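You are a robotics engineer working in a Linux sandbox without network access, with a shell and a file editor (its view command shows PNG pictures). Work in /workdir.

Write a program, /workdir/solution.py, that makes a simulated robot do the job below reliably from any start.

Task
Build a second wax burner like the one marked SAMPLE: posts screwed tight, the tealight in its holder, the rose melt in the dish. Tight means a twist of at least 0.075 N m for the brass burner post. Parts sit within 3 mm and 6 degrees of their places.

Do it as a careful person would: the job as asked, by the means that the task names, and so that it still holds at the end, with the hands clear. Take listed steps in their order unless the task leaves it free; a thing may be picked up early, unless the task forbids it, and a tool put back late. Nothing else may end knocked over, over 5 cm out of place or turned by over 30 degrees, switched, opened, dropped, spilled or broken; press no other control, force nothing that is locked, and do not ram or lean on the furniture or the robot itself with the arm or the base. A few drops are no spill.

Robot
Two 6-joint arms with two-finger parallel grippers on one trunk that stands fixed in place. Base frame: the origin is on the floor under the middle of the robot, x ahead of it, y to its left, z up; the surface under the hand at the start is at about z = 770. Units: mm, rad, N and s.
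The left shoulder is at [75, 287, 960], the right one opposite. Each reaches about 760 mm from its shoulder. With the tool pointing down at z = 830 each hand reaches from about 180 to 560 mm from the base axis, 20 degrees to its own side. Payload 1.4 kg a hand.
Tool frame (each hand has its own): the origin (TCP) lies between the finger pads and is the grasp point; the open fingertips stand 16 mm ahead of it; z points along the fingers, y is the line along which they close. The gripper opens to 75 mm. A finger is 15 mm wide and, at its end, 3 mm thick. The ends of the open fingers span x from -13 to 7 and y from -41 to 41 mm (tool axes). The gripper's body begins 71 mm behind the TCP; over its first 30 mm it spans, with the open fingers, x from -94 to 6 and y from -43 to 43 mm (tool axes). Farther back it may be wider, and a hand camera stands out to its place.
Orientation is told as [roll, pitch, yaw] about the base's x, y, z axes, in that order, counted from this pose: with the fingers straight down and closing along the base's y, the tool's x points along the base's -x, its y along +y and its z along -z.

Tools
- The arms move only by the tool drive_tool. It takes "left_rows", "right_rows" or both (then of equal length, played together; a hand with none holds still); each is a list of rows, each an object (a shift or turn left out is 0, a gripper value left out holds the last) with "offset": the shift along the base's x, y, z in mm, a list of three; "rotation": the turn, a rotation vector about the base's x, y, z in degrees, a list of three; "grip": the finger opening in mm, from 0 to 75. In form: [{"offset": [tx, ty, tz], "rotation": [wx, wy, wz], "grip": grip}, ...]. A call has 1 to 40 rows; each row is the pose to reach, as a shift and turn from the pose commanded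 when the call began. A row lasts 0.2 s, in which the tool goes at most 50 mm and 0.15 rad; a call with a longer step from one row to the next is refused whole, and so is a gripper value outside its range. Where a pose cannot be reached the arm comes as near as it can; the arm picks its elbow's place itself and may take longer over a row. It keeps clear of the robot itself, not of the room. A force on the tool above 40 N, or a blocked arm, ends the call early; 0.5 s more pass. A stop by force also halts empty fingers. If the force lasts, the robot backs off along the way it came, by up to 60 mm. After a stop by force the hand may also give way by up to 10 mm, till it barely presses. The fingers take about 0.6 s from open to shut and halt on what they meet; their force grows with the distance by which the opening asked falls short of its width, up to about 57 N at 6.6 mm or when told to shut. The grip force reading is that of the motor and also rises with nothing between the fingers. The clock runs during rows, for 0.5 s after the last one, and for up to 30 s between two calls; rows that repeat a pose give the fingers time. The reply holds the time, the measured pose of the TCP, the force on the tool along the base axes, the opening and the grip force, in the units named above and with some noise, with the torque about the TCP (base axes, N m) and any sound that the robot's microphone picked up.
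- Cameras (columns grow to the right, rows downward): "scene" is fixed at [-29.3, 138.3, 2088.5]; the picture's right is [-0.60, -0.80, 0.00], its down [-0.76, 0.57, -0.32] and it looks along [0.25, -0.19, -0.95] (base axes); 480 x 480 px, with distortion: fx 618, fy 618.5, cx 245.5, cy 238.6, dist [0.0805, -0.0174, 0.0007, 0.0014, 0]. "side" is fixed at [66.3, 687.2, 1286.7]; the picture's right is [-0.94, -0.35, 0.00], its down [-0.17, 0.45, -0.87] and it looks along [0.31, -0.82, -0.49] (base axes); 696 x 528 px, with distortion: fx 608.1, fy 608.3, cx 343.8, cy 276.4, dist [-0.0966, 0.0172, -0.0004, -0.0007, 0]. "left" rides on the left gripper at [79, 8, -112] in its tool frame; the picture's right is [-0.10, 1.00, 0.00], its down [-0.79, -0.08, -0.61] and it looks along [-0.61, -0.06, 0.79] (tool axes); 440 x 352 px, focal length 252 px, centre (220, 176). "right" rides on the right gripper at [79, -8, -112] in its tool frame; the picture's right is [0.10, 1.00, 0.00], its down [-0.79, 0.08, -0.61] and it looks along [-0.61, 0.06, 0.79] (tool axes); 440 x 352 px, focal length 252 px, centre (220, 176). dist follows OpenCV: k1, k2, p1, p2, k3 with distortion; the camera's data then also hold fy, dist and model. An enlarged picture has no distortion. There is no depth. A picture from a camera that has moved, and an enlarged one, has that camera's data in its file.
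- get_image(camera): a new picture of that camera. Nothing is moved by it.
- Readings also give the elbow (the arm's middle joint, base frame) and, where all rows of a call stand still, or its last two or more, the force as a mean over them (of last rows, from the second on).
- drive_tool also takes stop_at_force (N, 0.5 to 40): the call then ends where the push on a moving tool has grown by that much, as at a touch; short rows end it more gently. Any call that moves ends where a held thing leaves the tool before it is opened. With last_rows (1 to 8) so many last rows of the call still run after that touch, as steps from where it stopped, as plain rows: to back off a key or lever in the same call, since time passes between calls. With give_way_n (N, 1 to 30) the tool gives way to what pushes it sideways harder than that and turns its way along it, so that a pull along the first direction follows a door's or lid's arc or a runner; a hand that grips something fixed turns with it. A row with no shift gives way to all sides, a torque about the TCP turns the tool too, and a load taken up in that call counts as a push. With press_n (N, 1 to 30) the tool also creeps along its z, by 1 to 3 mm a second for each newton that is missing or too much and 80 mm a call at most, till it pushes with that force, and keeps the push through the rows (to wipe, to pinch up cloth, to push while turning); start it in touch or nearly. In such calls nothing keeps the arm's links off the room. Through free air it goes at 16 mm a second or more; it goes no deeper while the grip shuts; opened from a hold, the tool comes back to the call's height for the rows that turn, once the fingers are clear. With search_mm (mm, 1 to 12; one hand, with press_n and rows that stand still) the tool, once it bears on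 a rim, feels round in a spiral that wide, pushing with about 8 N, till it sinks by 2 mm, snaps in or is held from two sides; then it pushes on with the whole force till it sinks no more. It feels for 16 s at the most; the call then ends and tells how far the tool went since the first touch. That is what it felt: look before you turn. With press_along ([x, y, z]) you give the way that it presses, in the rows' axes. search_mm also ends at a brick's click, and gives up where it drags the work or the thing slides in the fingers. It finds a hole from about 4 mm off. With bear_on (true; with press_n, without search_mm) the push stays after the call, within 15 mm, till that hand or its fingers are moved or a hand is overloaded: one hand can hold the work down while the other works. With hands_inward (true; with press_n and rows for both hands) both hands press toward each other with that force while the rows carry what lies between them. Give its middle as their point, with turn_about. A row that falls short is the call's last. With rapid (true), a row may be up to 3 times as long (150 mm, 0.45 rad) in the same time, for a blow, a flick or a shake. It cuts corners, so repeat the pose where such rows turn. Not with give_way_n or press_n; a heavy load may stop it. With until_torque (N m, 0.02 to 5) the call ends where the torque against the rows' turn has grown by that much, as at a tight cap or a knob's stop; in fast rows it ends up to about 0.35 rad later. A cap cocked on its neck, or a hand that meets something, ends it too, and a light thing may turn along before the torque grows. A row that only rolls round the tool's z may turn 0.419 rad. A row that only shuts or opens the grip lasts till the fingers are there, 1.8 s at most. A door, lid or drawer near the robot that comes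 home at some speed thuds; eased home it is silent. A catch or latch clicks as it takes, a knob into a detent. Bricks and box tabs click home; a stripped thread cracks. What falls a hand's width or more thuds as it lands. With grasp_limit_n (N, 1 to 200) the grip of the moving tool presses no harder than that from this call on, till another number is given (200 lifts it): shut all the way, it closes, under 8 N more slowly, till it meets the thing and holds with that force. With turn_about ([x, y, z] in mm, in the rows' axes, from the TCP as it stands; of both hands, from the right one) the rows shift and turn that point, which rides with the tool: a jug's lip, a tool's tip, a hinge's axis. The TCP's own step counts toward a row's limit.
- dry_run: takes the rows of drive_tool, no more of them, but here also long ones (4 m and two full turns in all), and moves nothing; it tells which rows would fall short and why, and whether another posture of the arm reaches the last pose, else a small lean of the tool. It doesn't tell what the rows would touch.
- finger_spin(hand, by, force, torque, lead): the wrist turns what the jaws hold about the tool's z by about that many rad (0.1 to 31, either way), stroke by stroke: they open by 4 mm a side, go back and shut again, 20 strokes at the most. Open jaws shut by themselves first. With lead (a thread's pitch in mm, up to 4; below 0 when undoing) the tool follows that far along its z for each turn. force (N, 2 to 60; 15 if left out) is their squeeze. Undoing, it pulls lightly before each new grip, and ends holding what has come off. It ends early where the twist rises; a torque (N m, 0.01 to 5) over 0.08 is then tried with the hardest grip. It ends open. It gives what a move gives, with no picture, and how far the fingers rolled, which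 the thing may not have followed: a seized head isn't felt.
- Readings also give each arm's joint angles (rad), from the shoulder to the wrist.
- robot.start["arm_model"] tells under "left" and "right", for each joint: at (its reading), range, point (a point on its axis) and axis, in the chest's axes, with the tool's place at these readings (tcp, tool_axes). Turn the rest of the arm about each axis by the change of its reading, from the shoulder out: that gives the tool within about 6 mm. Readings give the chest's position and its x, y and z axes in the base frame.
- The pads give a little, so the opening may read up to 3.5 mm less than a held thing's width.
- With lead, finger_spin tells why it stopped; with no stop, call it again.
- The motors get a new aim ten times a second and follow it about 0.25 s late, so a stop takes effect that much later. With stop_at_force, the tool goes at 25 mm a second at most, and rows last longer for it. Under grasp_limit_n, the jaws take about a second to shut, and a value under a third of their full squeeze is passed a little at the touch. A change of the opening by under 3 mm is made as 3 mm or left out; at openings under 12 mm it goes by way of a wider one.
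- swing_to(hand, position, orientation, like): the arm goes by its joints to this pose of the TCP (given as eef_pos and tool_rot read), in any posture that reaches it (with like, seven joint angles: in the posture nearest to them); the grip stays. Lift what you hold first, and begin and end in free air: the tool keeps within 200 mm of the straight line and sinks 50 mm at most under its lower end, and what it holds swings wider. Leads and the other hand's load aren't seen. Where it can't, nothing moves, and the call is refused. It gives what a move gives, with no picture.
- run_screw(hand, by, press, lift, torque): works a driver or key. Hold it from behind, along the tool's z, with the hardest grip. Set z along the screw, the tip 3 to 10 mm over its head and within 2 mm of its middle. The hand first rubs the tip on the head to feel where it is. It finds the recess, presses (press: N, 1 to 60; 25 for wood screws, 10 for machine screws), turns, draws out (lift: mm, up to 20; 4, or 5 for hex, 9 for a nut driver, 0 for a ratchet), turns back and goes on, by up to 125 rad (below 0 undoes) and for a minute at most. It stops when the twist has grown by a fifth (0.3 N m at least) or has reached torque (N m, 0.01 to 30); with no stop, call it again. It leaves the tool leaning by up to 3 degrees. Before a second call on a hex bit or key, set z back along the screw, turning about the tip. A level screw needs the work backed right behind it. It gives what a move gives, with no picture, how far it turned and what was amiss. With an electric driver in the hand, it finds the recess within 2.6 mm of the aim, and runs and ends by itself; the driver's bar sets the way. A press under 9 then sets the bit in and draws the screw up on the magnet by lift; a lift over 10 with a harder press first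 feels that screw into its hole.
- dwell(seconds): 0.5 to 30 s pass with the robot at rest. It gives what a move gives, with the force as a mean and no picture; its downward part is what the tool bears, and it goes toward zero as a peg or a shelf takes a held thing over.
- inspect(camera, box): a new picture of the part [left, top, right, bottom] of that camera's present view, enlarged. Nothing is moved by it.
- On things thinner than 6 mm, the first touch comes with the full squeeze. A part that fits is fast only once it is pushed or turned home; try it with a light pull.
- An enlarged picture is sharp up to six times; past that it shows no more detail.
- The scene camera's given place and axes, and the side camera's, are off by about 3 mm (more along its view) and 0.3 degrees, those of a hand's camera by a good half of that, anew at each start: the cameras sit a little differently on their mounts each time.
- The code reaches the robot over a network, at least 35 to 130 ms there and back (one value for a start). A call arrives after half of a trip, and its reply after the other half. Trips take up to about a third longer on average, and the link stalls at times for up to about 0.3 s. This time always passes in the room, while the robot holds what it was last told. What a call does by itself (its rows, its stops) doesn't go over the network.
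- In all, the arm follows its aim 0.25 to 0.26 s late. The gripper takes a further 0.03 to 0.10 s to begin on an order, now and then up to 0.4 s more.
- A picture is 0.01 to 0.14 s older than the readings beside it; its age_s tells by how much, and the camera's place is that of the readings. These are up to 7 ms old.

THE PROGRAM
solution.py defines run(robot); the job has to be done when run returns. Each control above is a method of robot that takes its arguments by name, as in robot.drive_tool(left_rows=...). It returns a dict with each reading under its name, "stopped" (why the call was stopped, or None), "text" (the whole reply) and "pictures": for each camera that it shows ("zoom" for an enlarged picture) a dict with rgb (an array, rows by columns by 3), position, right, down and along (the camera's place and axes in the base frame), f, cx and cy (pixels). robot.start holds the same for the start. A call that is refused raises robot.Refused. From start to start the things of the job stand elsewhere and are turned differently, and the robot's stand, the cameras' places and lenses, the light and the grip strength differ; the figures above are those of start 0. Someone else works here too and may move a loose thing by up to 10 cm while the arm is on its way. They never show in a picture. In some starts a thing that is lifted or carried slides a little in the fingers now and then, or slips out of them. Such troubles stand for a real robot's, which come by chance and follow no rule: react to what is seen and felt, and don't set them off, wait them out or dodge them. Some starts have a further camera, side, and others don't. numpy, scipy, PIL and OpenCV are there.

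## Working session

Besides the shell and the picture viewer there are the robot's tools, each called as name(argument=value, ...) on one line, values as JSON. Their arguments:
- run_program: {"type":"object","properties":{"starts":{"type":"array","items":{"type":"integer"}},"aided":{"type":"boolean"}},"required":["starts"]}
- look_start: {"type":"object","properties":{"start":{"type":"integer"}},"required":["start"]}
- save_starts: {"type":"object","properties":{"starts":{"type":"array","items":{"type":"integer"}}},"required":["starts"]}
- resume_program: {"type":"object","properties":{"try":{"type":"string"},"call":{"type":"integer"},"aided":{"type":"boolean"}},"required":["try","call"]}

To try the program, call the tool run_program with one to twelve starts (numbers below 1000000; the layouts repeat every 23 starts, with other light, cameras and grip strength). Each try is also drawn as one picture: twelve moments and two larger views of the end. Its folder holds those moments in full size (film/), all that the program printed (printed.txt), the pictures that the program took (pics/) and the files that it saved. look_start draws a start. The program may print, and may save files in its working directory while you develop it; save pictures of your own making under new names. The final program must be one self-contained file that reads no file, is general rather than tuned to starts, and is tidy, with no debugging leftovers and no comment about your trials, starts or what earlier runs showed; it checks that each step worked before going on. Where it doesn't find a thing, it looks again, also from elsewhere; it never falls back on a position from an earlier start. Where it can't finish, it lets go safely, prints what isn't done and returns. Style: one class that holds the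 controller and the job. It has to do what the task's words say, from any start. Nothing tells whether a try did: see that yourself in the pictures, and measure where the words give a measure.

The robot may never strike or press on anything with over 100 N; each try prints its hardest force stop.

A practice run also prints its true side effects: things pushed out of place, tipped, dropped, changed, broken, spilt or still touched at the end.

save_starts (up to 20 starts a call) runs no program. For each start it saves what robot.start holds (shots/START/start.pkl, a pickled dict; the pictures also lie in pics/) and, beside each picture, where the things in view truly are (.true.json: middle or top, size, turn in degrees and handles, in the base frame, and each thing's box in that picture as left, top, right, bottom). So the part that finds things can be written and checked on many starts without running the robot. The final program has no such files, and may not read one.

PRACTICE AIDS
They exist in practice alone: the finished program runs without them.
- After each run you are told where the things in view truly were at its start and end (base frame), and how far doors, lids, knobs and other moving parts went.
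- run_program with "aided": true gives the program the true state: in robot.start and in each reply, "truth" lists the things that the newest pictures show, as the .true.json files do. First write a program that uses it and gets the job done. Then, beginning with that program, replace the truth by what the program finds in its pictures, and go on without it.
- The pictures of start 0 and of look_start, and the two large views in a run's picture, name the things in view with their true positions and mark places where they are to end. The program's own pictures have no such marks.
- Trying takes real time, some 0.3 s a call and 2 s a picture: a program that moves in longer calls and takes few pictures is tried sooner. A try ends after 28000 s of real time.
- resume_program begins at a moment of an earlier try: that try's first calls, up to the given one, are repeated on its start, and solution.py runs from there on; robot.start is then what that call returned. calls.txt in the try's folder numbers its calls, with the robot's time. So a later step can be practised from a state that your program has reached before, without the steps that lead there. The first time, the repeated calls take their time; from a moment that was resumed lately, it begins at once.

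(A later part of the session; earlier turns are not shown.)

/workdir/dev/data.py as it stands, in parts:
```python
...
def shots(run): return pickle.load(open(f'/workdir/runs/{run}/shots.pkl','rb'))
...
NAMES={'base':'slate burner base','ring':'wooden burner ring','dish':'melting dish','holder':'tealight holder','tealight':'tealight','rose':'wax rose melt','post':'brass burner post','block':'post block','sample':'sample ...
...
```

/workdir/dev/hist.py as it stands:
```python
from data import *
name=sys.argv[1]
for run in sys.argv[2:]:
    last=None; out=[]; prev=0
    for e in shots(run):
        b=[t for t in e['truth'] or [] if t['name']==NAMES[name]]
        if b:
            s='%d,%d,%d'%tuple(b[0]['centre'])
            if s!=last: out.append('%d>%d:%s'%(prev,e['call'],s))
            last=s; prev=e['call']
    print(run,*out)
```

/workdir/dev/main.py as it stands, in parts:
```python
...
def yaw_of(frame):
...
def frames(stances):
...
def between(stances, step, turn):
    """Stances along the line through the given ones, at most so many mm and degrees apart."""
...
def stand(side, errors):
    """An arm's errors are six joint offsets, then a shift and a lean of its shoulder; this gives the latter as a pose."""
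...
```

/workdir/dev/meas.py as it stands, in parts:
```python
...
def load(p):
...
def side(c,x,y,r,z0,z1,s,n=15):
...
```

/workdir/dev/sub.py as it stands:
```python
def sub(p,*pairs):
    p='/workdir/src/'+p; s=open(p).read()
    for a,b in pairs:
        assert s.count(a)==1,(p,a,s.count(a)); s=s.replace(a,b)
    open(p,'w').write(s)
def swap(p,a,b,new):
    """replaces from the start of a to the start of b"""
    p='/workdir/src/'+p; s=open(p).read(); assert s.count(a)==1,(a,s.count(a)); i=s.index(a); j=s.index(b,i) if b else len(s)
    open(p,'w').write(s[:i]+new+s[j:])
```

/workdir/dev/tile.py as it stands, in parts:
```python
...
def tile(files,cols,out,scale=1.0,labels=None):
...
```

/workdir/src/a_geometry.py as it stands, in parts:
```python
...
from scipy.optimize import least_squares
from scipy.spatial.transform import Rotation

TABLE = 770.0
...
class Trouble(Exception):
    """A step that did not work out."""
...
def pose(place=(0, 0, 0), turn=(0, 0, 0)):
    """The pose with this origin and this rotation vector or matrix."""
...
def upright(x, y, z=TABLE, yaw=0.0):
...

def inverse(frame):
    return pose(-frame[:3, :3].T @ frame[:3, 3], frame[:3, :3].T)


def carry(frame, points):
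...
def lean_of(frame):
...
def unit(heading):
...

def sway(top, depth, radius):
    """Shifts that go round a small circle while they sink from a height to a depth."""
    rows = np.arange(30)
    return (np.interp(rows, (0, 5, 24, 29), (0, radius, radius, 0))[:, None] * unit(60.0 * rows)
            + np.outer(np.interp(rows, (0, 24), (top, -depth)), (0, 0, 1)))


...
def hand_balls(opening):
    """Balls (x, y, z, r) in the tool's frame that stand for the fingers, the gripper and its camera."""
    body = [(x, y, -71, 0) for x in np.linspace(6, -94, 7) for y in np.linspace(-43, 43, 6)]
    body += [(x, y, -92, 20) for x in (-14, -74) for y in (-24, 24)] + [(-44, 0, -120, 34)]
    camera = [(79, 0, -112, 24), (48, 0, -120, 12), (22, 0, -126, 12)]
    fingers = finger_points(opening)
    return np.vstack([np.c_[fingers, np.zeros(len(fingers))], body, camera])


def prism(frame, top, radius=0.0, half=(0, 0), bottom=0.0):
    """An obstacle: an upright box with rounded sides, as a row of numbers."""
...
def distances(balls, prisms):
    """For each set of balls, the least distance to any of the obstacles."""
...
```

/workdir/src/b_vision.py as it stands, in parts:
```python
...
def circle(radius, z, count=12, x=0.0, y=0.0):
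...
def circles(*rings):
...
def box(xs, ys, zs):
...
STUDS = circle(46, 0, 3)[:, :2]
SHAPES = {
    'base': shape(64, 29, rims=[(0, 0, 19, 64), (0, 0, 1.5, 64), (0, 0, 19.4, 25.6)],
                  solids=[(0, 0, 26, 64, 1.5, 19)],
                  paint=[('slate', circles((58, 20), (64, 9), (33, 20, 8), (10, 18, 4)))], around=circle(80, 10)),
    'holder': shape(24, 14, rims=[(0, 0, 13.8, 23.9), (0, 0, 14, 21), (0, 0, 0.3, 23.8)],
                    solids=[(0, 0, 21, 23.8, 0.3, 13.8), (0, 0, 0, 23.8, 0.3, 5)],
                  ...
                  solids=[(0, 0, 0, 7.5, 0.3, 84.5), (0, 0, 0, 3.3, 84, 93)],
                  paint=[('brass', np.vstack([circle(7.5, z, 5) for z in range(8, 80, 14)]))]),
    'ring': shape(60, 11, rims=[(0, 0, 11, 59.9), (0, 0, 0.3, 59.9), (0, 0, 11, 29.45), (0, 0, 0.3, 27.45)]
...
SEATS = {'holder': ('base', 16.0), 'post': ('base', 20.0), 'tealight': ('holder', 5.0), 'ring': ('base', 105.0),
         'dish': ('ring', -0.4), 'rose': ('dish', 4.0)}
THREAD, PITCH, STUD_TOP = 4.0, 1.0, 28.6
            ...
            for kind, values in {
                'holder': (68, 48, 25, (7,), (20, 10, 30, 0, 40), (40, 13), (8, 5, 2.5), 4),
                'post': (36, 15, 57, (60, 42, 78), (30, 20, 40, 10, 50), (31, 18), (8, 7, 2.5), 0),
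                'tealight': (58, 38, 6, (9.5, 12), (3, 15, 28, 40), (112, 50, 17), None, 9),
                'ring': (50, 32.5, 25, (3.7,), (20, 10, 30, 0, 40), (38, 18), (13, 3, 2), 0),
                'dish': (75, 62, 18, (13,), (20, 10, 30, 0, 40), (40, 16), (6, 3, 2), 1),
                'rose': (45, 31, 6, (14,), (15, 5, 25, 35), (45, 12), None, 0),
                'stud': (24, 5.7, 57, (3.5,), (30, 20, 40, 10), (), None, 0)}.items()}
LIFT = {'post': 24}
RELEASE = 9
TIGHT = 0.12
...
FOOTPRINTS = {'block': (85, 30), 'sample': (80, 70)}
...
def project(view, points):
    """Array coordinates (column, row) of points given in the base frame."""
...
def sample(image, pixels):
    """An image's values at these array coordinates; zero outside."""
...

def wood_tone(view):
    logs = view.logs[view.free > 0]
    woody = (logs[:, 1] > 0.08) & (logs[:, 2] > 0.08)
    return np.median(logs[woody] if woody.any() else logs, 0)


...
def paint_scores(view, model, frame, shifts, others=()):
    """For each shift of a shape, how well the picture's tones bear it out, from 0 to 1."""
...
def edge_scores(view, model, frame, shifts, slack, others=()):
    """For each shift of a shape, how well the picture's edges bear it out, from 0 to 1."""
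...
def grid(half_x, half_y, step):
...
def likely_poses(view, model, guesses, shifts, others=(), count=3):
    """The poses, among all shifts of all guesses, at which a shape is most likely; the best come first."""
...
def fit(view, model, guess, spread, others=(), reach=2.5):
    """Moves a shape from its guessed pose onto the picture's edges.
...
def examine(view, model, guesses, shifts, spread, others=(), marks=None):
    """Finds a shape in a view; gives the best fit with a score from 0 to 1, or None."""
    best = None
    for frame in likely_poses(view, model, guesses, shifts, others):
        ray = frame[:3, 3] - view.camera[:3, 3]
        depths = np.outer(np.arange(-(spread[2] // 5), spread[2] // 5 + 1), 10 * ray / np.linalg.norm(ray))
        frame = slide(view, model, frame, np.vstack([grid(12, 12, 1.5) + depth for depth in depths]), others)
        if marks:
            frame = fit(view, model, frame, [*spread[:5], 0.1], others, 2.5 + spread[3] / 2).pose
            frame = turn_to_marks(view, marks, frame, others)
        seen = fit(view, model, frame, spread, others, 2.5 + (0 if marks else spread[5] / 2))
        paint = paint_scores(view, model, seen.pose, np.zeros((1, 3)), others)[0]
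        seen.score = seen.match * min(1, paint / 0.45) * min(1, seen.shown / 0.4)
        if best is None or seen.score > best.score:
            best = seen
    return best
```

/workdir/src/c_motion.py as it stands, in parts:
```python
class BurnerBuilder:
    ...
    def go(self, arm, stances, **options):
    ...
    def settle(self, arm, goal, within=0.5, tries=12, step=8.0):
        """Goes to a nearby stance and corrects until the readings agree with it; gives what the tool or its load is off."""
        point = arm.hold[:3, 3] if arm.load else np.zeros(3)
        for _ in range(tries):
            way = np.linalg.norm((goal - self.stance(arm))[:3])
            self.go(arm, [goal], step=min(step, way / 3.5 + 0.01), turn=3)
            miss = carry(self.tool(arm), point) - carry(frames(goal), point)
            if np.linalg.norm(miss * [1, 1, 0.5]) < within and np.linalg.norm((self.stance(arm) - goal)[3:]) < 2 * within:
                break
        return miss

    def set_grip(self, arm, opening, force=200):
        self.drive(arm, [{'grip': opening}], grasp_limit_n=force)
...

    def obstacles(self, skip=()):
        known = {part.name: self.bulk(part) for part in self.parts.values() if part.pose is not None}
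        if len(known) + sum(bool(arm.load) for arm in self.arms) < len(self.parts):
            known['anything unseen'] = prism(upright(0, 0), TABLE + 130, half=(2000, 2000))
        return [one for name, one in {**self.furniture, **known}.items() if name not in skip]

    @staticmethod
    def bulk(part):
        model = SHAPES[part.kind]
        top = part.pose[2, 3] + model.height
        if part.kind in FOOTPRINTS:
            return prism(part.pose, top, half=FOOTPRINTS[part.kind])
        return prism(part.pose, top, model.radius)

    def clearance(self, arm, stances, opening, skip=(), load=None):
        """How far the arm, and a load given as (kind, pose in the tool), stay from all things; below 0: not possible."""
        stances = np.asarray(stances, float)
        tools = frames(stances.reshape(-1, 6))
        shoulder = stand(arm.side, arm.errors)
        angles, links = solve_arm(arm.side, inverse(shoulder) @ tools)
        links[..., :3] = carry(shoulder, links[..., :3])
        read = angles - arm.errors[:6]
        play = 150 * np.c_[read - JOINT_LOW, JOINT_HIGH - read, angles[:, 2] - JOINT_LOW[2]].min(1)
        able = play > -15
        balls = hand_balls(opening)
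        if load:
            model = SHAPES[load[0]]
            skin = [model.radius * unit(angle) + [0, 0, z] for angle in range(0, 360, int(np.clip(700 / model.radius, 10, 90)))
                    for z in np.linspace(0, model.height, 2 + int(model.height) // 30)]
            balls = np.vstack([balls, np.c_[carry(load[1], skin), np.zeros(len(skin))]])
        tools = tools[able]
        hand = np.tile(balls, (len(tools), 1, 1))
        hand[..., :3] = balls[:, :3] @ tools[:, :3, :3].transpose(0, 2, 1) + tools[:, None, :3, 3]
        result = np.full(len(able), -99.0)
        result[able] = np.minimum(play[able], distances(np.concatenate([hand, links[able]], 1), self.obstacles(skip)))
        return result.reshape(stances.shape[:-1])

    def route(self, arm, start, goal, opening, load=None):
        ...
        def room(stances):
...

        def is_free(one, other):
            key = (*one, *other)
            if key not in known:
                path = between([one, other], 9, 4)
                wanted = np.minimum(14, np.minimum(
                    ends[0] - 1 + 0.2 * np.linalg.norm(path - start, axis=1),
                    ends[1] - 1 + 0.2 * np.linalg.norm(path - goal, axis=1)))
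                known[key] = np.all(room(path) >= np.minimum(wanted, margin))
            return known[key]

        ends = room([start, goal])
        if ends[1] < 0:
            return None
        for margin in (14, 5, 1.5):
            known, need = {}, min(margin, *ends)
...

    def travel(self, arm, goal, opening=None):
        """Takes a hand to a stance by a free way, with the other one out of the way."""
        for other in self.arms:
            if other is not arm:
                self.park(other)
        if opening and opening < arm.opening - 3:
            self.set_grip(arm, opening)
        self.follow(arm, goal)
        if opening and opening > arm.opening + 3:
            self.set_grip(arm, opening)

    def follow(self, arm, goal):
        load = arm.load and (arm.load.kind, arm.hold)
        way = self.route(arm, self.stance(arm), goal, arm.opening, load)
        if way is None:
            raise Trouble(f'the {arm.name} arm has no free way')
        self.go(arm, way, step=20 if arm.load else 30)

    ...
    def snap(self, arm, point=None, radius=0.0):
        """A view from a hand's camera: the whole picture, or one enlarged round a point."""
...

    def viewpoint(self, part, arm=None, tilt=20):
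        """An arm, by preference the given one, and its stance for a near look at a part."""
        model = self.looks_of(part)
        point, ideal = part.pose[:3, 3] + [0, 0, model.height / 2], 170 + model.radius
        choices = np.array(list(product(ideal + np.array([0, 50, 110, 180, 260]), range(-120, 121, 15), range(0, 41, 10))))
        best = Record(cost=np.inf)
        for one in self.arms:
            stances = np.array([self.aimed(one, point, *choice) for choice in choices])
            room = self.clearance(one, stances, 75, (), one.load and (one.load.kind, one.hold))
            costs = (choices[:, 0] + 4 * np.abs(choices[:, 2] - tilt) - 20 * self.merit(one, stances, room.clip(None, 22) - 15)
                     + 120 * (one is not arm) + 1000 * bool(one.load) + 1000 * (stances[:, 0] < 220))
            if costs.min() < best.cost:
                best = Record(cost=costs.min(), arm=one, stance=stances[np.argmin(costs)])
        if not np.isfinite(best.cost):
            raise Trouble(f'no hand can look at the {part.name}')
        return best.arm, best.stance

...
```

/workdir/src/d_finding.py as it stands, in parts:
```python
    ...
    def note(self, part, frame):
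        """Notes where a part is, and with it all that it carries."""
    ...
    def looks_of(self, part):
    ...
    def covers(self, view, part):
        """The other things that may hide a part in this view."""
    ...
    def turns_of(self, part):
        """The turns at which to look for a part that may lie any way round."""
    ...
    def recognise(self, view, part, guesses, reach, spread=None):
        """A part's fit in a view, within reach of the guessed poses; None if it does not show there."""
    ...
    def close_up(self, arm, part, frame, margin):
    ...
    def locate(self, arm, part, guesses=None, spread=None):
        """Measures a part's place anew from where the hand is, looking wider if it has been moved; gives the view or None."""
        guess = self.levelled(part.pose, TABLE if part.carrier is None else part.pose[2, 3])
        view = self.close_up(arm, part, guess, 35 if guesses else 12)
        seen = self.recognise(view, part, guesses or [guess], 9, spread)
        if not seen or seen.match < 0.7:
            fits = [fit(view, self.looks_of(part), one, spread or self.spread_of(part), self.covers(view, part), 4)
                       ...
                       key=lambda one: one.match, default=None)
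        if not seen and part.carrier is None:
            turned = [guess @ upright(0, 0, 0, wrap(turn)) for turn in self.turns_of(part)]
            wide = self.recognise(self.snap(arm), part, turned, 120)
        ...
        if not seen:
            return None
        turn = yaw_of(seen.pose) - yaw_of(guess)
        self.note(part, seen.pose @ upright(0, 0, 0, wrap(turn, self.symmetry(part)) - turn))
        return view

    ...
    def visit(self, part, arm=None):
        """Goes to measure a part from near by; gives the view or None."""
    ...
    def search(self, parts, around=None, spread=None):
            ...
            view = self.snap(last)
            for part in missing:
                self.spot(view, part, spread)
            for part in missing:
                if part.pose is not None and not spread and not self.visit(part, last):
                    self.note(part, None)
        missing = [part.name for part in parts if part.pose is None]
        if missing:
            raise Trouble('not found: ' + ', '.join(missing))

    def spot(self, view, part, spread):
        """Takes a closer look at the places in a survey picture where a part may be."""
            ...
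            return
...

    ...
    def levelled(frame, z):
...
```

View /workdir/dev/t.png

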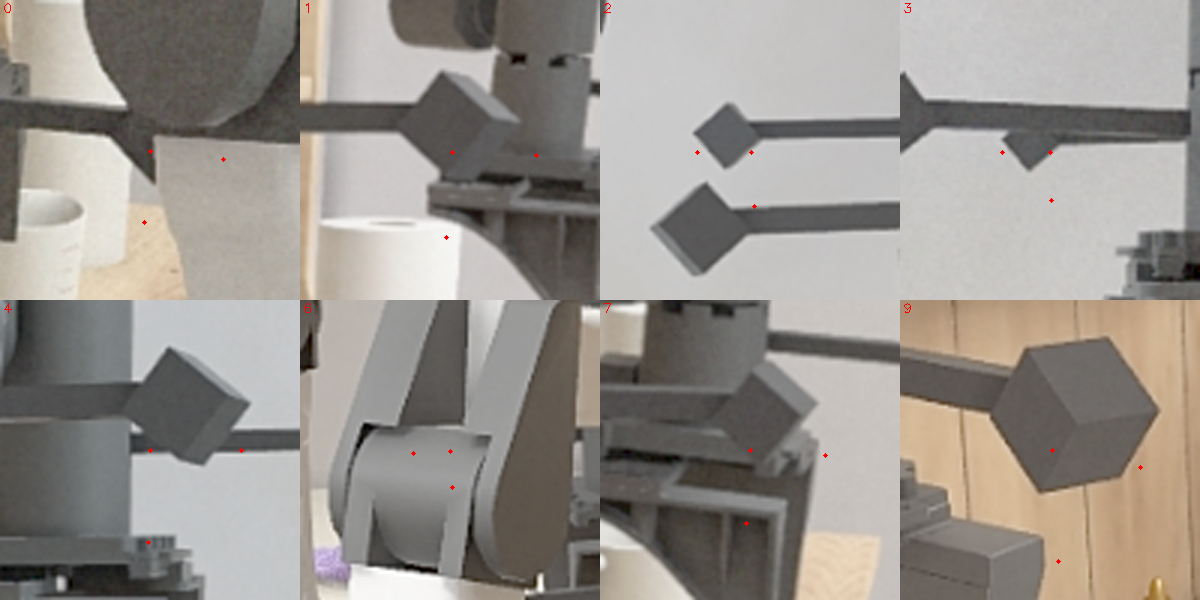

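```bash
cd /workdir/dev; R=$(ls ../runs | grep 033_); for k in holder tealight ring dish rose; do python3 hist.py $k $R | awk -v k=$k 'NF>2{print k,$1,$2,$3,$4}'; done | grep -v -E "^[a-z]+ [^ ]+ [^ ]+ [0-9>]+:[-0-9]+,[-0-9]+,(789|79[0-9]|80[0-9])" | cut -c1-110; python3 hist.py block $R | awk 'NF>2' | cut -c1-220; dev=1; ./lg ../runs/033_start241 | sed -n '/165 288s/,/pick holder/p;/!!! reach/,/clasp/p' | head -30 | cut -c1-140;  ./lg ../runs/033_start240 | grep -B8 -A4 -E "^(316|584) !!!" | cut -c1-140
```

```text
033_start230 0>1:565,45,781 189>196:563,44,781 347>358:559,45,781 502>518:555,39,781
165 288s install holder
165 288s pick holder seat:base
171 !!! reach Trouble(the holder is not where it was)
171 300s search 
 . 176 l holder Mz -0.01 0.76 0.76 1.00 [-0. 1. -0.1] 0.0
 . 178 l holder Mz -0.03 0.77 0.77 1.00 [0.8 0.8 0.1] -0.0
178 312s install holder
178 312s pick holder seat:base
 . 182 r holder Mz 0.01 0.80 0.80 1.00 [-1. 0.3 -0. ] -0.0
 ~ 186 z807 [ 0.4 -0.1 1.1] [-0.7, -0.9, 0]
 . 187 r holder Mz -0.03 0.80 0.80 1.00 [ 0.5 -1.2 0. ] -0.0
 ~ 193 z792 [0.6 0.4 0.7] [-0.6, -0.3, -0.9]
 plan right [515. -20. 793. 20. 20. 0.] [-33. -12. 38.] 30 
 clasp 194 holder 47.0
 clasp 307 post 14.0
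 STOP 308 stopped in row 10 (right hand): the torque grew by the amount asked; the commanded pose is now the measured on [0.02, 0.03, -0.01]
 . 311 r base Mz 0.01 0.75 0.75 0.76 [-0.2 -0.4 1.1] -13.7
 left -0.5
311 659s mount_post 
311 659s pick post 2 seat:base
 . 315 l block Mz -0.05 None None None
 . 316 l block Mz -0.05 None None None
316 !!! reach Trouble(the block is not where it was)
316 670s search 
 . 321 l block Mz 0.02 0.67 0.67 1.00 [-2.2 3.4 -0.6] 63.2
 . 323 l block Mz -0.09 0.69 0.69 0.95 [-3.7 -0.4 -0.9] 62.2
323 683s mount_post 
--
 . 572 l base Mz -0.03 0.70 0.70 0.77 [-0.4 0.2 1.3] -19.8
 left -0.1
 ~ 575 z867 [0.4 0.3 1.1] [0.3, 0.4, -0.4]
 clasp 576 post 14.0
 . 578 l base Mz 0.05 0.70 0.70 0.82 [0.9 0.5 1.4] -20.1
 . 580 l base Mz 0.05 None None None
 . 582 l base Mz 0.06 None None None
 . 583 l base Mz 0.06 None None None
584 !!! screw Trouble(the base is not where it was)
584 1278s search 
 . 589 l base Mz 0.01 0.63 0.63 0.94 [-1.5 -0.2 0.8] 101.0
 . 591 l base Mz 0.04 0.69 0.69 0.92 [0.5 1.3 1.5] 101.0
591 1291s mount_post Traceback (most recent call last):
  File "/workdir/dev/hist.py", line 5, in <module>
    for e in shots(run):
             ~~~~~^^^^^
  File "/workdir/dev/data.py", line 5, in shots
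    def shots(run): return pickle.load(open(f'/workdir/runs/{run}/shots.pkl','rb'))
                                       ~~~~^^^^^^^^^^^^^^^^^^^^^^^^^^^^^^^^^^^^^^^
FileNotFoundError: [Errno 2] No such file or directory: '/workdir/runs/033_start237/shots.pkl'
Traceback (most recent call last):
  File "/workdir/dev/hist.py", line 5, in <module>
    for e in shots(run):
             ~~~~~^^^^^
  File "/workdir/dev/data.py", line 5, in shots
    def shots(run): return pickle.load(open(f'/workdir/runs/{run}/shots.pkl','rb'))
                                       ~~~~^^^^^^^^^^^^^^^^^^^^^^^^^^^^^^^^^^^^^^^
FileNotFoundError: [Errno 2] No such file or directory: '/workdir/runs/033_start237/shots.pkl'
Traceback (most recent call last):
  File "/workdir/dev/hist.py", line 5, in <module>
    for e in shots(run):
             ~~~~~^^^^^
  File "/workdir/dev/data.py", line 5, in shots
    def shots(run): return pickle.load(open(f'/workdir/runs/{run}/shots.pkl','rb'))
                                       ~~~~^^^^^^^^^^^^^^^^^^^^^^^^^^^^^^^^^^^^^^^
FileNotFoundError: [Errno 2] No such file or directory: '/workdir/runs/033_start237/shots.pkl'
Traceback (most recent call last):
  File "/workdir/dev/hist.py", line 5, in <module>
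    for e in shots(run):
             ~~~~~^^^^^
  File "/workdir/dev/data.py", line 5, in shots
    def shots(run): return pickle.load(open(f'/workdir/runs/{run}/shots.pkl','rb'))
                                       ~~~~^^^^^^^^^^^^^^^^^^^^^^^^^^^^^^^^^^^^^^^
FileNotFoundError: [Errno 2] No such file or directory: '/workdir/runs/033_start237/shots.pkl'
Traceback (most recent call last):
  File "/workdir/dev/hist.py", line 5, in <module>
    for e in shots(run):
             ~~~~~^^^^^
  File "/workdir/dev/data.py", line 5, in shots
    def shots(run): return pickle.load(open(f'/workdir/runs/{run}/shots.pkl','rb'))
                                       ~~~~^^^^^^^^^^^^^^^^^^^^^^^^^^^^^^^^^^^^^^^
FileNotFoundError: [Errno 2] No such file or directory: '/workdir/runs/033_start237/shots.pkl'
Traceback (most recent call last):
  File "/workdir/dev/hist.py", line 5, in <module>
    for e in shots(run):
             ~~~~~^^^^^
  File "/workdir/dev/data.py", line 5, in shots
    def shots(run): return pickle.load(open(f'/workdir/runs/{run}/shots.pkl','rb'))
                                       ~~~~^^^^^^^^^^^^^^^^^^^^^^^^^^^^^^^^^^^^^^^
FileNotFoundError: [Errno 2] No such file or directory: '/workdir/runs/033_start237/shots.pkl'
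```

```bash
cd /workdir/dev; rm -rf ../runs/033_start237; cat > mover.py <<'EOF'
from data import *
"""things that moved on the counter while not held"""
for run in sys.argv[1:]:
    L=shots(run); last={}; out=[]
    for e in L:
        for k,n in NAMES.items():
            t=[t for t in e['truth'] or [] if t['name']==n]
            if len(t)!=1 or k in('post','base'): continue
            c=np.array(t[0]['centre'])
            if k in last and np.linalg.norm(c-last[k][1])>12 and abs(c[2]-last[k][1][2])<2 and c[2]<790: out.append(f"{k} {last[k][0]}>{e['call']} {last[k][1][:2]}>{c[:2]}")
            last[k]=(e['call'],c)
    print(run,*out)
EOF
python3 mover.py $(ls ../runs | grep -E "03[03]_") 2>&1 | cut -c1-200; python3 pk2.py 033_start240:315,316,580,582 033_start238:202,203
```

```text
030_start22
030_start3
030_start4
030_start6
033_start230
033_start231
033_start232
033_start235
033_start238 tealight 579>583 [ 319. -313.]>[ 336. -390.]
033_start239
033_start240
033_start241 holder 165>169 [561. -99.]>[538. -58.] holder 170>171 [537. -56.]>[516. -18.]
033_start243
033_start244
033_start245 tealight 66>69 [ 321. -371.]>[ 319. -425.] tealight 69>70 [ 319. -425.]>[ 318. -447.]Traceback (most recent call last):
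  File "/workdir/dev/pk2.py", line 6, in <module>
    e=shot(L,c); j,v=replay(e); tag=e['tag']; s=e.get('seen'); things=[]
  File "/workdir/dev/data.py", line 42, in shot
    def shot(L,c): return [e for e in L if e['call']==c][0]
                          ~~~~~~~~~~~~~~~~~~~~~~~~~~~~~~^^^
IndexError: list index out of range
```

View /workdir/dev/t.png

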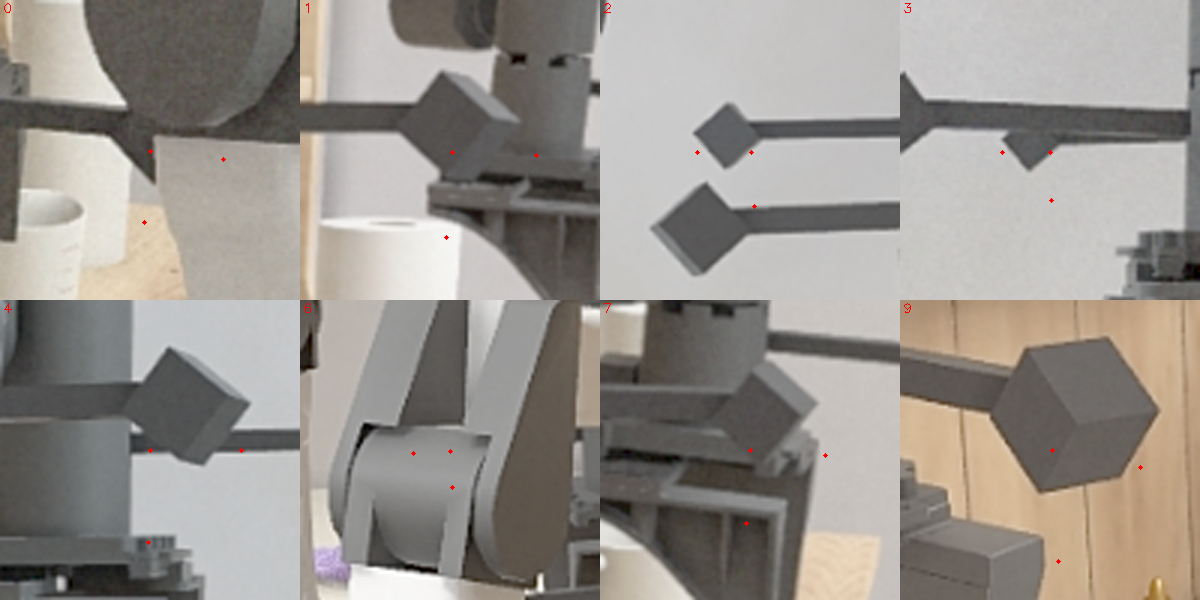

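```bash
cd /workdir/dev; ./lg ../runs/033_start238 | sed -n '/173 310s/,/230 0.58/p' | grep -v '~' | cut -c1-130; python3 pk2.py 033_start240:315,316,580,582 033_start238:203,208
```

```text
173 310s put right seat:base
 . 181 r base Mz -0.02 0.66 0.66 0.86 [1.6 0.4 0.3] 0.8
 h 182 post 1 [29.9 0. 36.4] ax [-0.64 0.01 -0.77] m0.74 lean 0.6 [-0. 1. 18.1] open 13.7
 . 191 r base Mz 0.0 0.56 0.56 0.89 [ 1.8 -0.5 -0.6] 0.5
 h 192 post 1 [30.9 0.1 37.4] ax [-0.64 0.01 -0.77] m0.78 lean 0.2 [ 0.8 1. 17.5] open 13.7
 stud 203 0.16
204 !!! put Trouble(the post 1 does not go into its place)
204 351s mount_post 
204 351s put right seat:base
 . 208 r base Mz 0.0 0.60 0.60 0.52 [0.1 3.7 0.4] -4.8
 h 209 post 1 [40.1 0.2 52. ] ax [-0.63 -0. -0.78] m0.73 lean 0.4 [1.4 4.1 0.6] open 13.7
209 !!! put Trouble(the place for the post 1 has shifted)
209 357s mount_post 
209 357s put right seat:base
 . 212 r base Mz 0.01 None None None
 h 213 post 1 [43.4 -0. 51.3] ax [-0.73 0. -0.68] m0.71 lean 8.2 [ 8. 1. -2.4] open 13.7
 . 224 r base Mz -0.01 None None None
 h 225 post 1 [43.6 0. 51.1] ax [-0.73 0. -0.68] m0.68 lean 0.2 [ 6. 1.4 -0.2] open 13.7
 stud 227 0.95
 stud 230 0.58 sunk 4.8 aside 0.2 r -6.8 0.0
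```

View /workdir/dev/t.png

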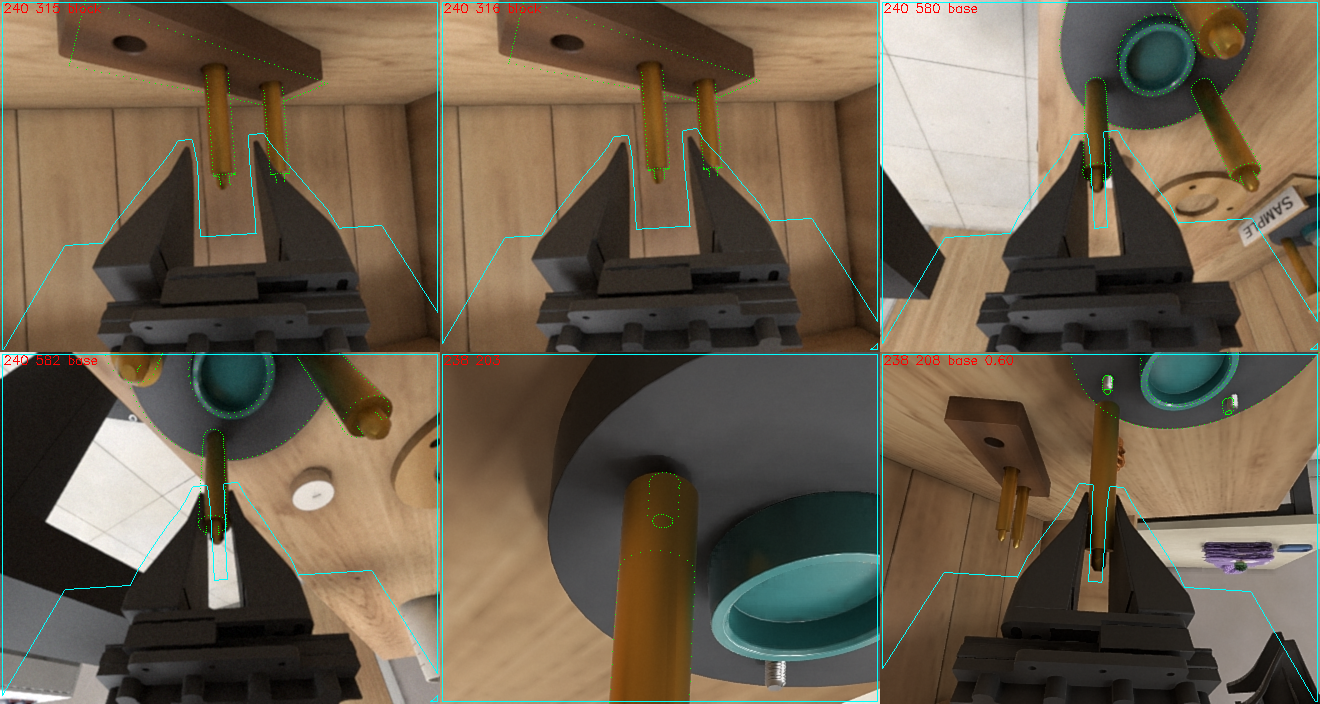

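```bash
cd /workdir/dev; cp -r ../src /tmp/src_033; cat > /tmp/e.py <<'EOF'
from sub import *
sub('a_geometry.py',
("""    camera = [(79, 0, -112, 24), (48, 0, -120, 12), (22, 0, -126, 12)]
""","""    camera = [(x, y, z, 1) for x, z in ((88.5, -104.7), (69.5, -119.3), (103.1, -123.7), (84.1, -138.3)) for y in (-20, 0, 20)]
    camera += [(48, 0, -122, 12), (22, 0, -126, 12)]
"""),
("""from scipy.spatial.transform import Rotation
""","""from scipy.sparse import coo_matrix
from scipy.sparse.csgraph import dijkstra
from scipy.spatial import cKDTree
from scipy.spatial.transform import Rotation
"""),
("""def inverse(frame):""","""def lying(x, y, z, yaw):
    \"\"\"The pose of a part on its side, with its top toward the yaw.\"\"\"
    return upright(x, y, z, yaw) @ pose(turn=(0, np.pi / 2, 0))


def inverse(frame):"""),
("""def sway(top, depth, radius):""","""def cheapest_way(places, costs, first, last, spacing):
    \"\"\"The numbers of the places of a lattice along which the way costs least; None if all ways are barred.\"\"\"
    pairs = cKDTree(places).query_pairs(1.8 * spacing, output_type='ndarray')
    pairs = pairs[np.isfinite(costs[pairs]).all(1)]
    weights = np.linalg.norm(places[pairs[:, 0]] - places[pairs[:, 1]], axis=1) * costs[pairs].sum(1)
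    onward = dijkstra(coo_matrix((weights, pairs.T), (len(places),) * 2), False, last, True)[1]
    way = [first]
    while way[-1] not in (last, -9999):
        way.append(onward[way[-1]])
    return way if way[-1] == last else None


def sway(top, depth, radius):"""))
sub('b_vision.py',
("""paint=[('brass', np.vstack([circle(7.5, z, 5) for z in range(8, 80, 14)]))]),""",
 """paint=[('brass', np.vstack([circle(7.5, z, 5) for z in range(5, 80, 14)]))], around=circle(5, -11, 5)),"""),
("'holder': (68, 48, 25, (7,), (20, 10, 30, 0, 40),","'holder': (68, 48, 25, (7, 11), (20, 10, 30, 0, 40),"),
("'tealight': (58, 38, 6, (9.5, 12), (3, 15, 28, 40), (112, 50, 17), None, 9),","'tealight': (58, 38, 6, (11.5,), (6, 2, 12, 25, 40), (112, 50, 17), None, 11),"),
("'rose': (45, 31, 6, (14,), (15, 5, 25, 35),","'rose': (45, 31, 6, (14, 20), (15, 5, 25, 35),"),
("""LIFT = {'post': 24}
""","""# Further tilts, for putting a part down on the counter only: to fetch it from afar, and to turn it up or round if it lies.
FAR_TILTS, LYING_TILTS = (47, 53), (62, 54, 70, 115, -65)
LIFT = {'post': 24}
"""),
("""def wood_tone(view):""","""def without(view, things):
    \"\"\"A copy of a view in which some things, each a shape and its pose, are blanked out.\"\"\"
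    view = Record(**{**vars(view), 'free': view.free.copy(), 'tones': {}})
    for model, frame in things:
        points = carry(frame, circles((model.radius + 2, 0), (model.radius + 2, model.height)))
        if carry(view.inward, points)[:, 2].min() > 20:
            cv2.fillConvexPoly(view.free, cv2.convexHull(project(view, points).astype(np.int32)), 0)
    return view


def wood_tone(view):"""),
("""        paint = paint_scores(view, model, seen.pose, np.zeros((1, 3)), others)[0]
        seen.score = seen.match * min(1, paint / 0.45) * min(1, seen.shown / 0.4)
        if best is None or seen.score > best.score:
            best = seen
    return best
""","""        seen.score = seen.match * painted(view, model, seen.pose, others) * min(1, seen.shown / 0.4)
        if best is None or seen.score > best.score:
            best = seen
    return best


def painted(view, model, frame, others):
    return min(1, paint_scores(view, model, frame, np.zeros((1, 3)), others)[0] / 0.45)


def place_freely(sights, model, middle, steepest):
    \"\"\"The pose near a point, at any lean, that views from different sides bear out best, and its score.

    sights: pairs of a view and the things that may hide the shape in it.
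    \"\"\"
    step, shifts = np.degrees(8 / max(model.radius, model.height / 2)), box(*[np.arange(-9, 10, 3)] * 3)
    ranked = []
    for lean in np.linspace(0, steepest, int(steepest / step) + 2):
        for way in np.linspace(0, 360, int(360 * np.sin(np.radians(lean)) / step) + 1, endpoint=False):
            frame = pose(middle, np.radians(lean) * unit(way)) @ pose((0, 0, -model.height / 2))
            scores = np.prod([0.3 + paint_scores(view, model, frame, shifts, others) for view, others in sights], 0)
            likely = shifts[np.argsort(-scores)[:len(shifts) if model.paint[0][0] == 'pale' else 40]]
            scores = np.prod([edge_scores(view, model, frame, likely, 1.8) for view, _ in sights], 0) * -np.sort(-scores)[:len(likely)]
            ranked.append((scores.max(), pose(likely[np.argmax(scores)]) @ frame))
    results = []
    for _, frame in sorted(ranked, key=lambda pair: -pair[0])[:8]:
        for view, others in sights * 3:
            frame = fit(view, model, frame, (3, 3, 3, 5, 5, 0.01), others, 3).pose
        fits = [(fit(view, model, frame, (0.4, 0.4, 0.4, 0.5, 0.5, 0.01), others, 1), view, others) for view, others in sights]
        results.append((frame, np.mean([seen.match * painted(view, model, frame, others) for seen, view, others in fits])))
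    return max(results, key=lambda pair: pair[1])
"""))
sub('c_motion.py',
("""        point = arm.hold[:3, 3] if arm.load else np.zeros(3)
""","""        point, strain = arm.hold[:3, 3] if arm.load else np.zeros(3), np.zeros(3)
"""),
("""                break
        return miss
""","""                break
            strain += miss
            if np.linalg.norm(strain) > 24:
                raise Trouble(f'the {arm.name} hand is held up by something')
        return miss
"""))
swap('c_motion.py',"    def obstacles(self, skip=()):","    def clearance(",'''    def obstacles(self, skip=()):
        known = {part.name: self.bulk(part) for part in self.parts.values() if part.pose is not None}
        if len(known) + sum(bool(arm.load) for arm in self.arms) < len(self.parts):
            known['anything unseen'] = [prism(upright(0, 0), TABLE + 130, half=(2000, 2000))]
        known.update({name: [one] for name, one in self.furniture.items()})
        return [one for name, prisms in known.items() if name not in skip for one in prisms]

    @staticmethod
    def bulk(part):
        """The obstacles that stand for a part."""
        model, frame, foot = SHAPES[part.kind], part.pose, part.pose[2, 3]
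        if part.kind in FOOTPRINTS:
            return [prism(frame, foot + model.height, half=FOOTPRINTS[part.kind])]
        if lean_of(frame) > 5:
            axis = carry(frame, np.linspace((0, 0, 0), (0, 0, model.height), 2 + int(model.height / model.radius / 2)))
            return [prism(pose(point), point[2] + model.radius * np.hypot(*frame[:2, 2]), model.radius) for point in axis]
        if part.kind == 'base':
            return [prism(frame, foot + 19.5, 64)] + [prism(frame @ upright(x, y), foot + STUD_TOP, 3) for x, y in STUDS]
        if part.kind == 'post':
            return [prism(frame, foot + 85, 7.5), prism(frame, foot + model.height, 3)]
        return [prism(frame, foot + model.height, model.radius)]

''')
sub('c_motion.py',
("""        result[able] = np.minimum(play[able], distances(np.concatenate([hand, links[able]], 1), self.obstacles(skip)))
""","""        room = np.minimum(play[able], distances(np.concatenate([hand, links[able]], 1), self.obstacles(skip)))
        result[able] = np.minimum(room, 6 * ((hand[:, :size, 2] - balls[:size, 3]).min(1) - TABLE))
"""),
("""        balls = hand_balls(opening)
""","""        balls = hand_balls(opening)
        size = len(balls)
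"""))
EOF
PYTHONPATH=. python3 /tmp/e.py; grep -n "bulk(" ../src/*.py
```

```text
../src/c_motion.py:109:        known = {part.name: self.bulk(part) for part in self.parts.values() if part.pose is not None}
../src/c_motion.py:116:    def bulk(part):
../src/d_finding.py:143:        known = [self.bulk(other) for other in self.parts.values() if other.pose is not None]
../src/e_planning.py:48:        posts = [self.bulk(part) for part in self.riders(self.base) if part.kind == 'post' and gap(part.pose, pose(point)) > 20]
../src/e_planning.py:141:                and part.pose is not None and distances(balls, [self.bulk(part)])[0] < 0]
```

```bash
cd /workdir/dev; cat > /tmp/e.py <<'EOF'
from sub import *
sub('c_motion.py',
("""        def is_free(one, other):
            key = (*one, *other)
            if key not in known:
                path = between([one, other], 9, 4)
                wanted = np.minimum(14, np.minimum(
                    ends[0] - 1 + 0.2 * np.linalg.norm(path - start, axis=1),
                    ends[1] - 1 + 0.2 * np.linalg.norm(path - goal, axis=1)))
                known[key] = np.all(room(path) >= np.minimum(wanted, margin))
            return known[key]

        ends = room([start, goal])
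        if ends[1] < 0:
            return None
""","""        def roomy(stances, margin):
            \"\"\"Which stances keep a margin; near the ends a smaller one will do.\"\"\"
            ramps = ends - 1 + 0.2 * np.linalg.norm(stances[:, None] - [start, goal], axis=2)
            return room(stances) >= ramps.min(1).clip(None, margin)

        def is_free(one, other):
            key = (*one, *other)
            if key not in known:
                known[key] = roomy(between([one, other], 9, 4), margin).all()
            return known[key]

        ends = room([start, goal])
        if ends[1] < 0:
            return None
        if load and np.linalg.norm((goal - start)[:2]) > 60:
            way = self.low_way(start, goal, load, lambda stances: roomy(stances, 19))
            if way is not None and roomy(between([start, *way], 9, 4), 12).all():
                return way
"""),
("""    def travel(self, arm, goal, opening=None):""","""    def low_way(self, start, goal, load, roomy):
        \"\"\"A way that keeps a load low and over the bare counter as far as it can, where a fall does it the least harm.\"\"\"
        way, spacing = goal - start, 22.0
        low, high = np.minimum(way[:3], 0) / spacing - [5, 5, 0], np.maximum(way[:3], 0) / spacing + [5, 5, 4]
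        shifts = spacing * box(*map(np.arange, low.round(), high.round() + 1))
        near, far = np.linalg.norm(shifts, axis=1), np.linalg.norm(shifts - way[:3], axis=1)
        stances = start + np.c_[shifts, np.outer(near / (near + far), way[3:])]
        feet = (frames(stances) @ load[1])[:, :3, 3]
        shadows = np.c_[feet[:, :2], np.tile([TABLE, SHAPES[load[0]].radius + 10], (len(feet), 1))][:, None]
        over = distances(shadows, self.obstacles(self.furniture)) < 0
        costs = 1 + (feet[:, 2] - TABLE) / 40 + 5 * over + 8 * (feet[:, 0] < self.counter[0, 0] + 50)
        numbers = cheapest_way(shifts, np.where(roomy(stances), costs, np.inf), np.argmin(near), np.argmin(far), spacing)
        if numbers is None:
            return None
        path = np.array([start, *stances[numbers[1:-1]], goal])
        return [*(path[:-2] + 2 * path[1:-1] + path[2:]) / 4, goal]

    def travel(self, arm, goal, opening=None):"""),
("""        self.go(arm, way, step=20 if arm.load else 30)""","""        self.go(arm, way, step=18 if arm.load else 30)"""),
("""    def viewpoint(self, part, arm=None, tilt=20):
        \"\"\"An arm, by preference the given one, and its stance for a near look at a part.\"\"\"
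        model = self.looks_of(part)
        point, ideal = part.pose[:3, 3] + [0, 0, model.height / 2], 170 + model.radius
""","""    def viewpoint(self, part, arm=None, tilt=20, unlike=None):
        \"\"\"An arm, by preference the given one, and its stance for a near look at a part, across a given ray if any.\"\"\"
        model = self.looks_of(part)
        point, ideal = carry(part.pose, (0, 0, model.height / 2)), 170 + model.radius
"""),
("""            if costs.min() < best.cost:""","""            if unlike is not None:
                rays = point - (frames(stances) @ one.eye)[:, :3, 3]
                costs += 900 * (rays @ unlike / np.linalg.norm(rays, axis=1)).clip(0.65)
            if costs.min() < best.cost:"""))

sub('d_finding.py',
("""    @staticmethod
    def spread_of(part):
        return 4,""","""    @staticmethod
    def resting(part):
        \"\"\"A part's pose, made level unless it clearly leans.\"\"\"
        return part.pose if lean_of(part.pose) > 5 else upright(*part.pose[:3, 3], yaw_of(part.pose))

    @staticmethod
    def is_askew(part):
        \"\"\"Whether a loose part leans, lies on its side, or lies on something.\"\"\"
        return part.pose is not None and not part.carrier and (lean_of(part.pose) > 5 or part.pose[2, 3] > TABLE + 6)

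    def spread_of(self, part):
        if self.is_askew(part):
            return 2, 2, 2, 1.5, 1.5, 2 if part.kind == 'ring' else 0.01
        return 4,"""),
("""        guess = self.levelled(part.pose, TABLE if part.carrier is None else part.pose[2, 3])
""","""        guess = self.resting(part) if part.carrier or self.is_askew(part) else self.levelled(part.pose, TABLE)
"""),
("""        if not seen and part.carrier is None:
""","""        if not seen and not (part.carrier or guesses or self.is_askew(part)):
"""),
("""        turn = yaw_of(seen.pose) - yaw_of(guess)
""","""        turn = yaw_of(inverse(guess) @ seen.pose)
"""),
("""            for part in missing:
                self.spot(view, part, spread)
            for part in missing:
                if part.pose is not None and not spread and not self.visit(part, last):
                    self.note(part, None)
""","""            for part in missing:
                self.spot(view, part, spread)
            if around is not None and parts[0].pose is None and parts[0].kind in SEATS:
                self.spot_fallen(view, parts[0], around)
            for part in missing:
                if part.pose is not None and not spread and not self.visit(part, last):
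                    self.note(part, None)
"""))
swap('d_finding.py',"    def spot(self, view, part, spread):","    @staticmethod\n    def levelled",'''    def look_alikes(self, part):
        """The other known things that share a part's tone."""
        return [(SHAPES[other.kind], other.pose) for other in self.parts.values() if other.pose is not None and other is not part
                and (other.kind == 'sample' or SHAPES[other.kind].paint[0][0] == SHAPES[part.kind].paint[0][0])]

    def counter_shifts(self, view, step):
        """A grid over as much of the counter as a view shows."""
        shifts = grid(*np.ptp(self.counter, axis=0) / 2, step) + [*self.counter.mean(0), 0]
        return shifts[sample(view.free, project(view, shifts + [0, 0, TABLE + 15])) > 0.5]

    def spot(self, view, part, spread):
        """Takes a closer look at the places in a survey picture where a part may stand."""
        turns = self.turns_of(part)
        shifts = self.counter_shifts(view, 4 if len(turns) == 1 else 8)
        known = [one for other in self.parts.values() if other.pose is not None for one in self.bulk(other)]
        shifts = shifts[distances(np.c_[shifts + [0, 0, TABLE], np.zeros(len(shifts))][:, None], known) > 8]
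        if not len(shifts):
            return
        guesses = [upright(0, 0, yaw=turn) for turn in turns]
        for guess in likely_poses(without(view, self.look_alikes(part)), self.looks_of(part), guesses, shifts, count=2):
            seen = self.recognise(self.close_up(view.arm, part, guess, 25), part, [guess], 20, spread)
            if seen and seen.shown > 0.55:
                self.note(part, self.levelled(seen.pose, TABLE))
                return

    def spot_fallen(self, view, part, around):
        """Looks in a survey picture for a part that may lie anyhow, and measures it with a second view from another side."""
        model, alikes, shifts = SHAPES[part.kind], self.look_alikes(part), self.counter_shifts(view, 5)
        if part.kind == 'post':
            guesses = [lying(0, 0, TABLE + 12, yaw) @ pose((0, 0, -48)) for yaw in range(0, 360, 15)]
        else:
            guesses = [upright(0, 0, TABLE + height) for height in (0, 20, 60, 115)]
            guesses += [pose((0, 0, TABLE + model.radius / 4), 0.25 * unit(way)) for way in range(0, 360, 45)]
        found = likely_poses(without(view, alikes), model, guesses, shifts, count=1) if len(shifts) else []
        if not found:
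            return
        first, part.pose = self.close_up(view.arm, part, found[0], 25), found[0]
        try:
            ray = carry(found[0], (0, 0, model.height / 2)) - view.camera[:3, 3]
            arm, stance = self.viewpoint(part, view.arm, unlike=ray / np.linalg.norm(ray))
        finally:
            part.pose = None
        self.travel(arm, stance, 75)
        depths = np.outer(np.arange(TABLE - 15, TABLE + 140, 2) - found[0][2, 3], ray / ray[2])
        found = likely_poses(without(self.snap(arm), alikes), model, found, depths, count=1)
        if found:
            sights = [(one, self.covers(one, part)) for one in (first, self.close_up(arm, part, found[0], 25))]
            frame, score = place_freely(sights, model, carry(found[0], (0, 0, model.height / 2)), 50 if part.kind == 'ring' else 180)
            if score > 0.45:
                self.note(part, frame)

''')
sub('d_finding.py',("self.spot_fallen(view, parts[0], around)","self.spot_fallen(view, parts[0])"),("def spot_fallen(self, view, part, around):","def spot_fallen(self, view, part):"))
sub('e_planning.py',
("posts = [self.bulk(part) for part","posts = [self.bulk(part)[0] for part"),
("distances(balls, [self.bulk(part)])","distances(balls, self.bulk(part))"))
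EOF
PYTHONPATH=. python3 /tmp/e.py
```

```text
(no output)
```

```bash
cd /workdir/dev; for r in 230 238 240 241 245; do ./lg ../runs/033_start$r | grep -E "^ \. .* base|STOP" | awk '/STOP/{printf "[%s ->", y; s=1; next} {y=$NF; if(s){printf " %s] ", y; s=0}} END{print ""}'; python3 hist.py base 033_start$r | awk '{n=0; for(i=2;i<=NF;i++){split($i,a,":"); printf "%s ",a[2]}; print ""}' | sed 's/,784//g' | cut -c1-200; done; python3 - <<'EOF'
from data import *
for run in ('033_start230','033_start245','033_start238'):
    for c,k,r in pickle.load(open(f'/workdir/runs/{run}/moves.pkl','rb')):
        if r['stopped']: print(run,c,len(k.get('left_rows') or k['right_rows']),r['text'].split('\n')[0][:200], r['stopped'][:30])
EOF
```

```text
[-38.4 -> -45.9] [-56.1 -> -57.1] [-57.2 -> -60.2] 
434,-13 351,-80 350,-80 351,-81 352,-81 353,-82 353,-84,785 353,-84 353,-84,785 353,-84 353,-84,785 353,-85 353,-87 349,-85 350,-84 351,-83 352,-82 354,-81 354,-80 354,-80,785 355,-80 355,-80,785 356,
[-6.9 -> -23.7] [-26.3 -> -26.4] [-27.2 -> -27.1] 
412,-28 355,79 356,79,785 356,79 356,78,785 358,73 359,75 360,77 361,77 362,78 362,80 363,81 363,82 369,95 370,95,785 370,95 370,96 370,97 371,97 371,98 371,98,785 371,98 370,98 370,98,785 370,98 370,
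[-11.0 -> -13.7] [-20.8 -> -21.3] [101.1 -> 101.2] 
421,-37 389,-58 390,-59 389,-58 390,-58 389,-58 390,-58 390,-58,785 390,-58 390,-58,785 390,-58 390,-58,785 390,-58 388,-58 388,-57 389,-56 389,-55 389,-54 390,-53 390,-53,785 390,-53 389,-54 389,-54,
[37.8 -> 20.4] [-9.8 -> -14.8] [-27.6 -> -27.6] [-27.9 ->
416,-45 367,-26 367,-25,786 367,-26 367,-25 367,-24 368,-23 368,-22 368,-22,785 369,-21,785 369,-21 369,-21,785 370,-18,785 370,-18 370,-18,785 360,-29 359,-26 358,-21 357,-18 357,-16 357,-13 357,-11 
[39.8 -> 24.5] [0.5 -> -3.1] [-32.6 -> -32.8] 
546,-92 371,-84 371,-83,785 372,-84 372,-83 372,-82 371,-81 372,-79 367,-73 360,-67 359,-67 360,-67 359,-66 358,-65 357,-61 357,-58 356,-54 356,-50 356,-47 356,-47,785 356,-47 356,-47,785 356,-47 356,
033_start230 334 10 clock: 731.7 stopped in row 6 (right hand):
033_start230 489 10 clock: 1076.2 stopped in row 9 (left hand): 
033_start230 683 10 clock: 1493.8 stopped in row 7 (left hand): 
033_start245 349 10 clock: 708.2 stopped in row 7 (right hand):
033_start245 494 10 clock: 1036.3 stopped in row 8 (left hand): 
033_start245 648 10 clock: 1373.7 stopped in row 8 (right hand):
033_start238 312 30 clock: 651.3 stopped in row 15 (left hand):
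033_start238 439 10 clock: 942.8 stopped in row 4 (left hand): 
033_start238 576 10 clock: 1246.7 stopped in row 9 (left hand): 
```

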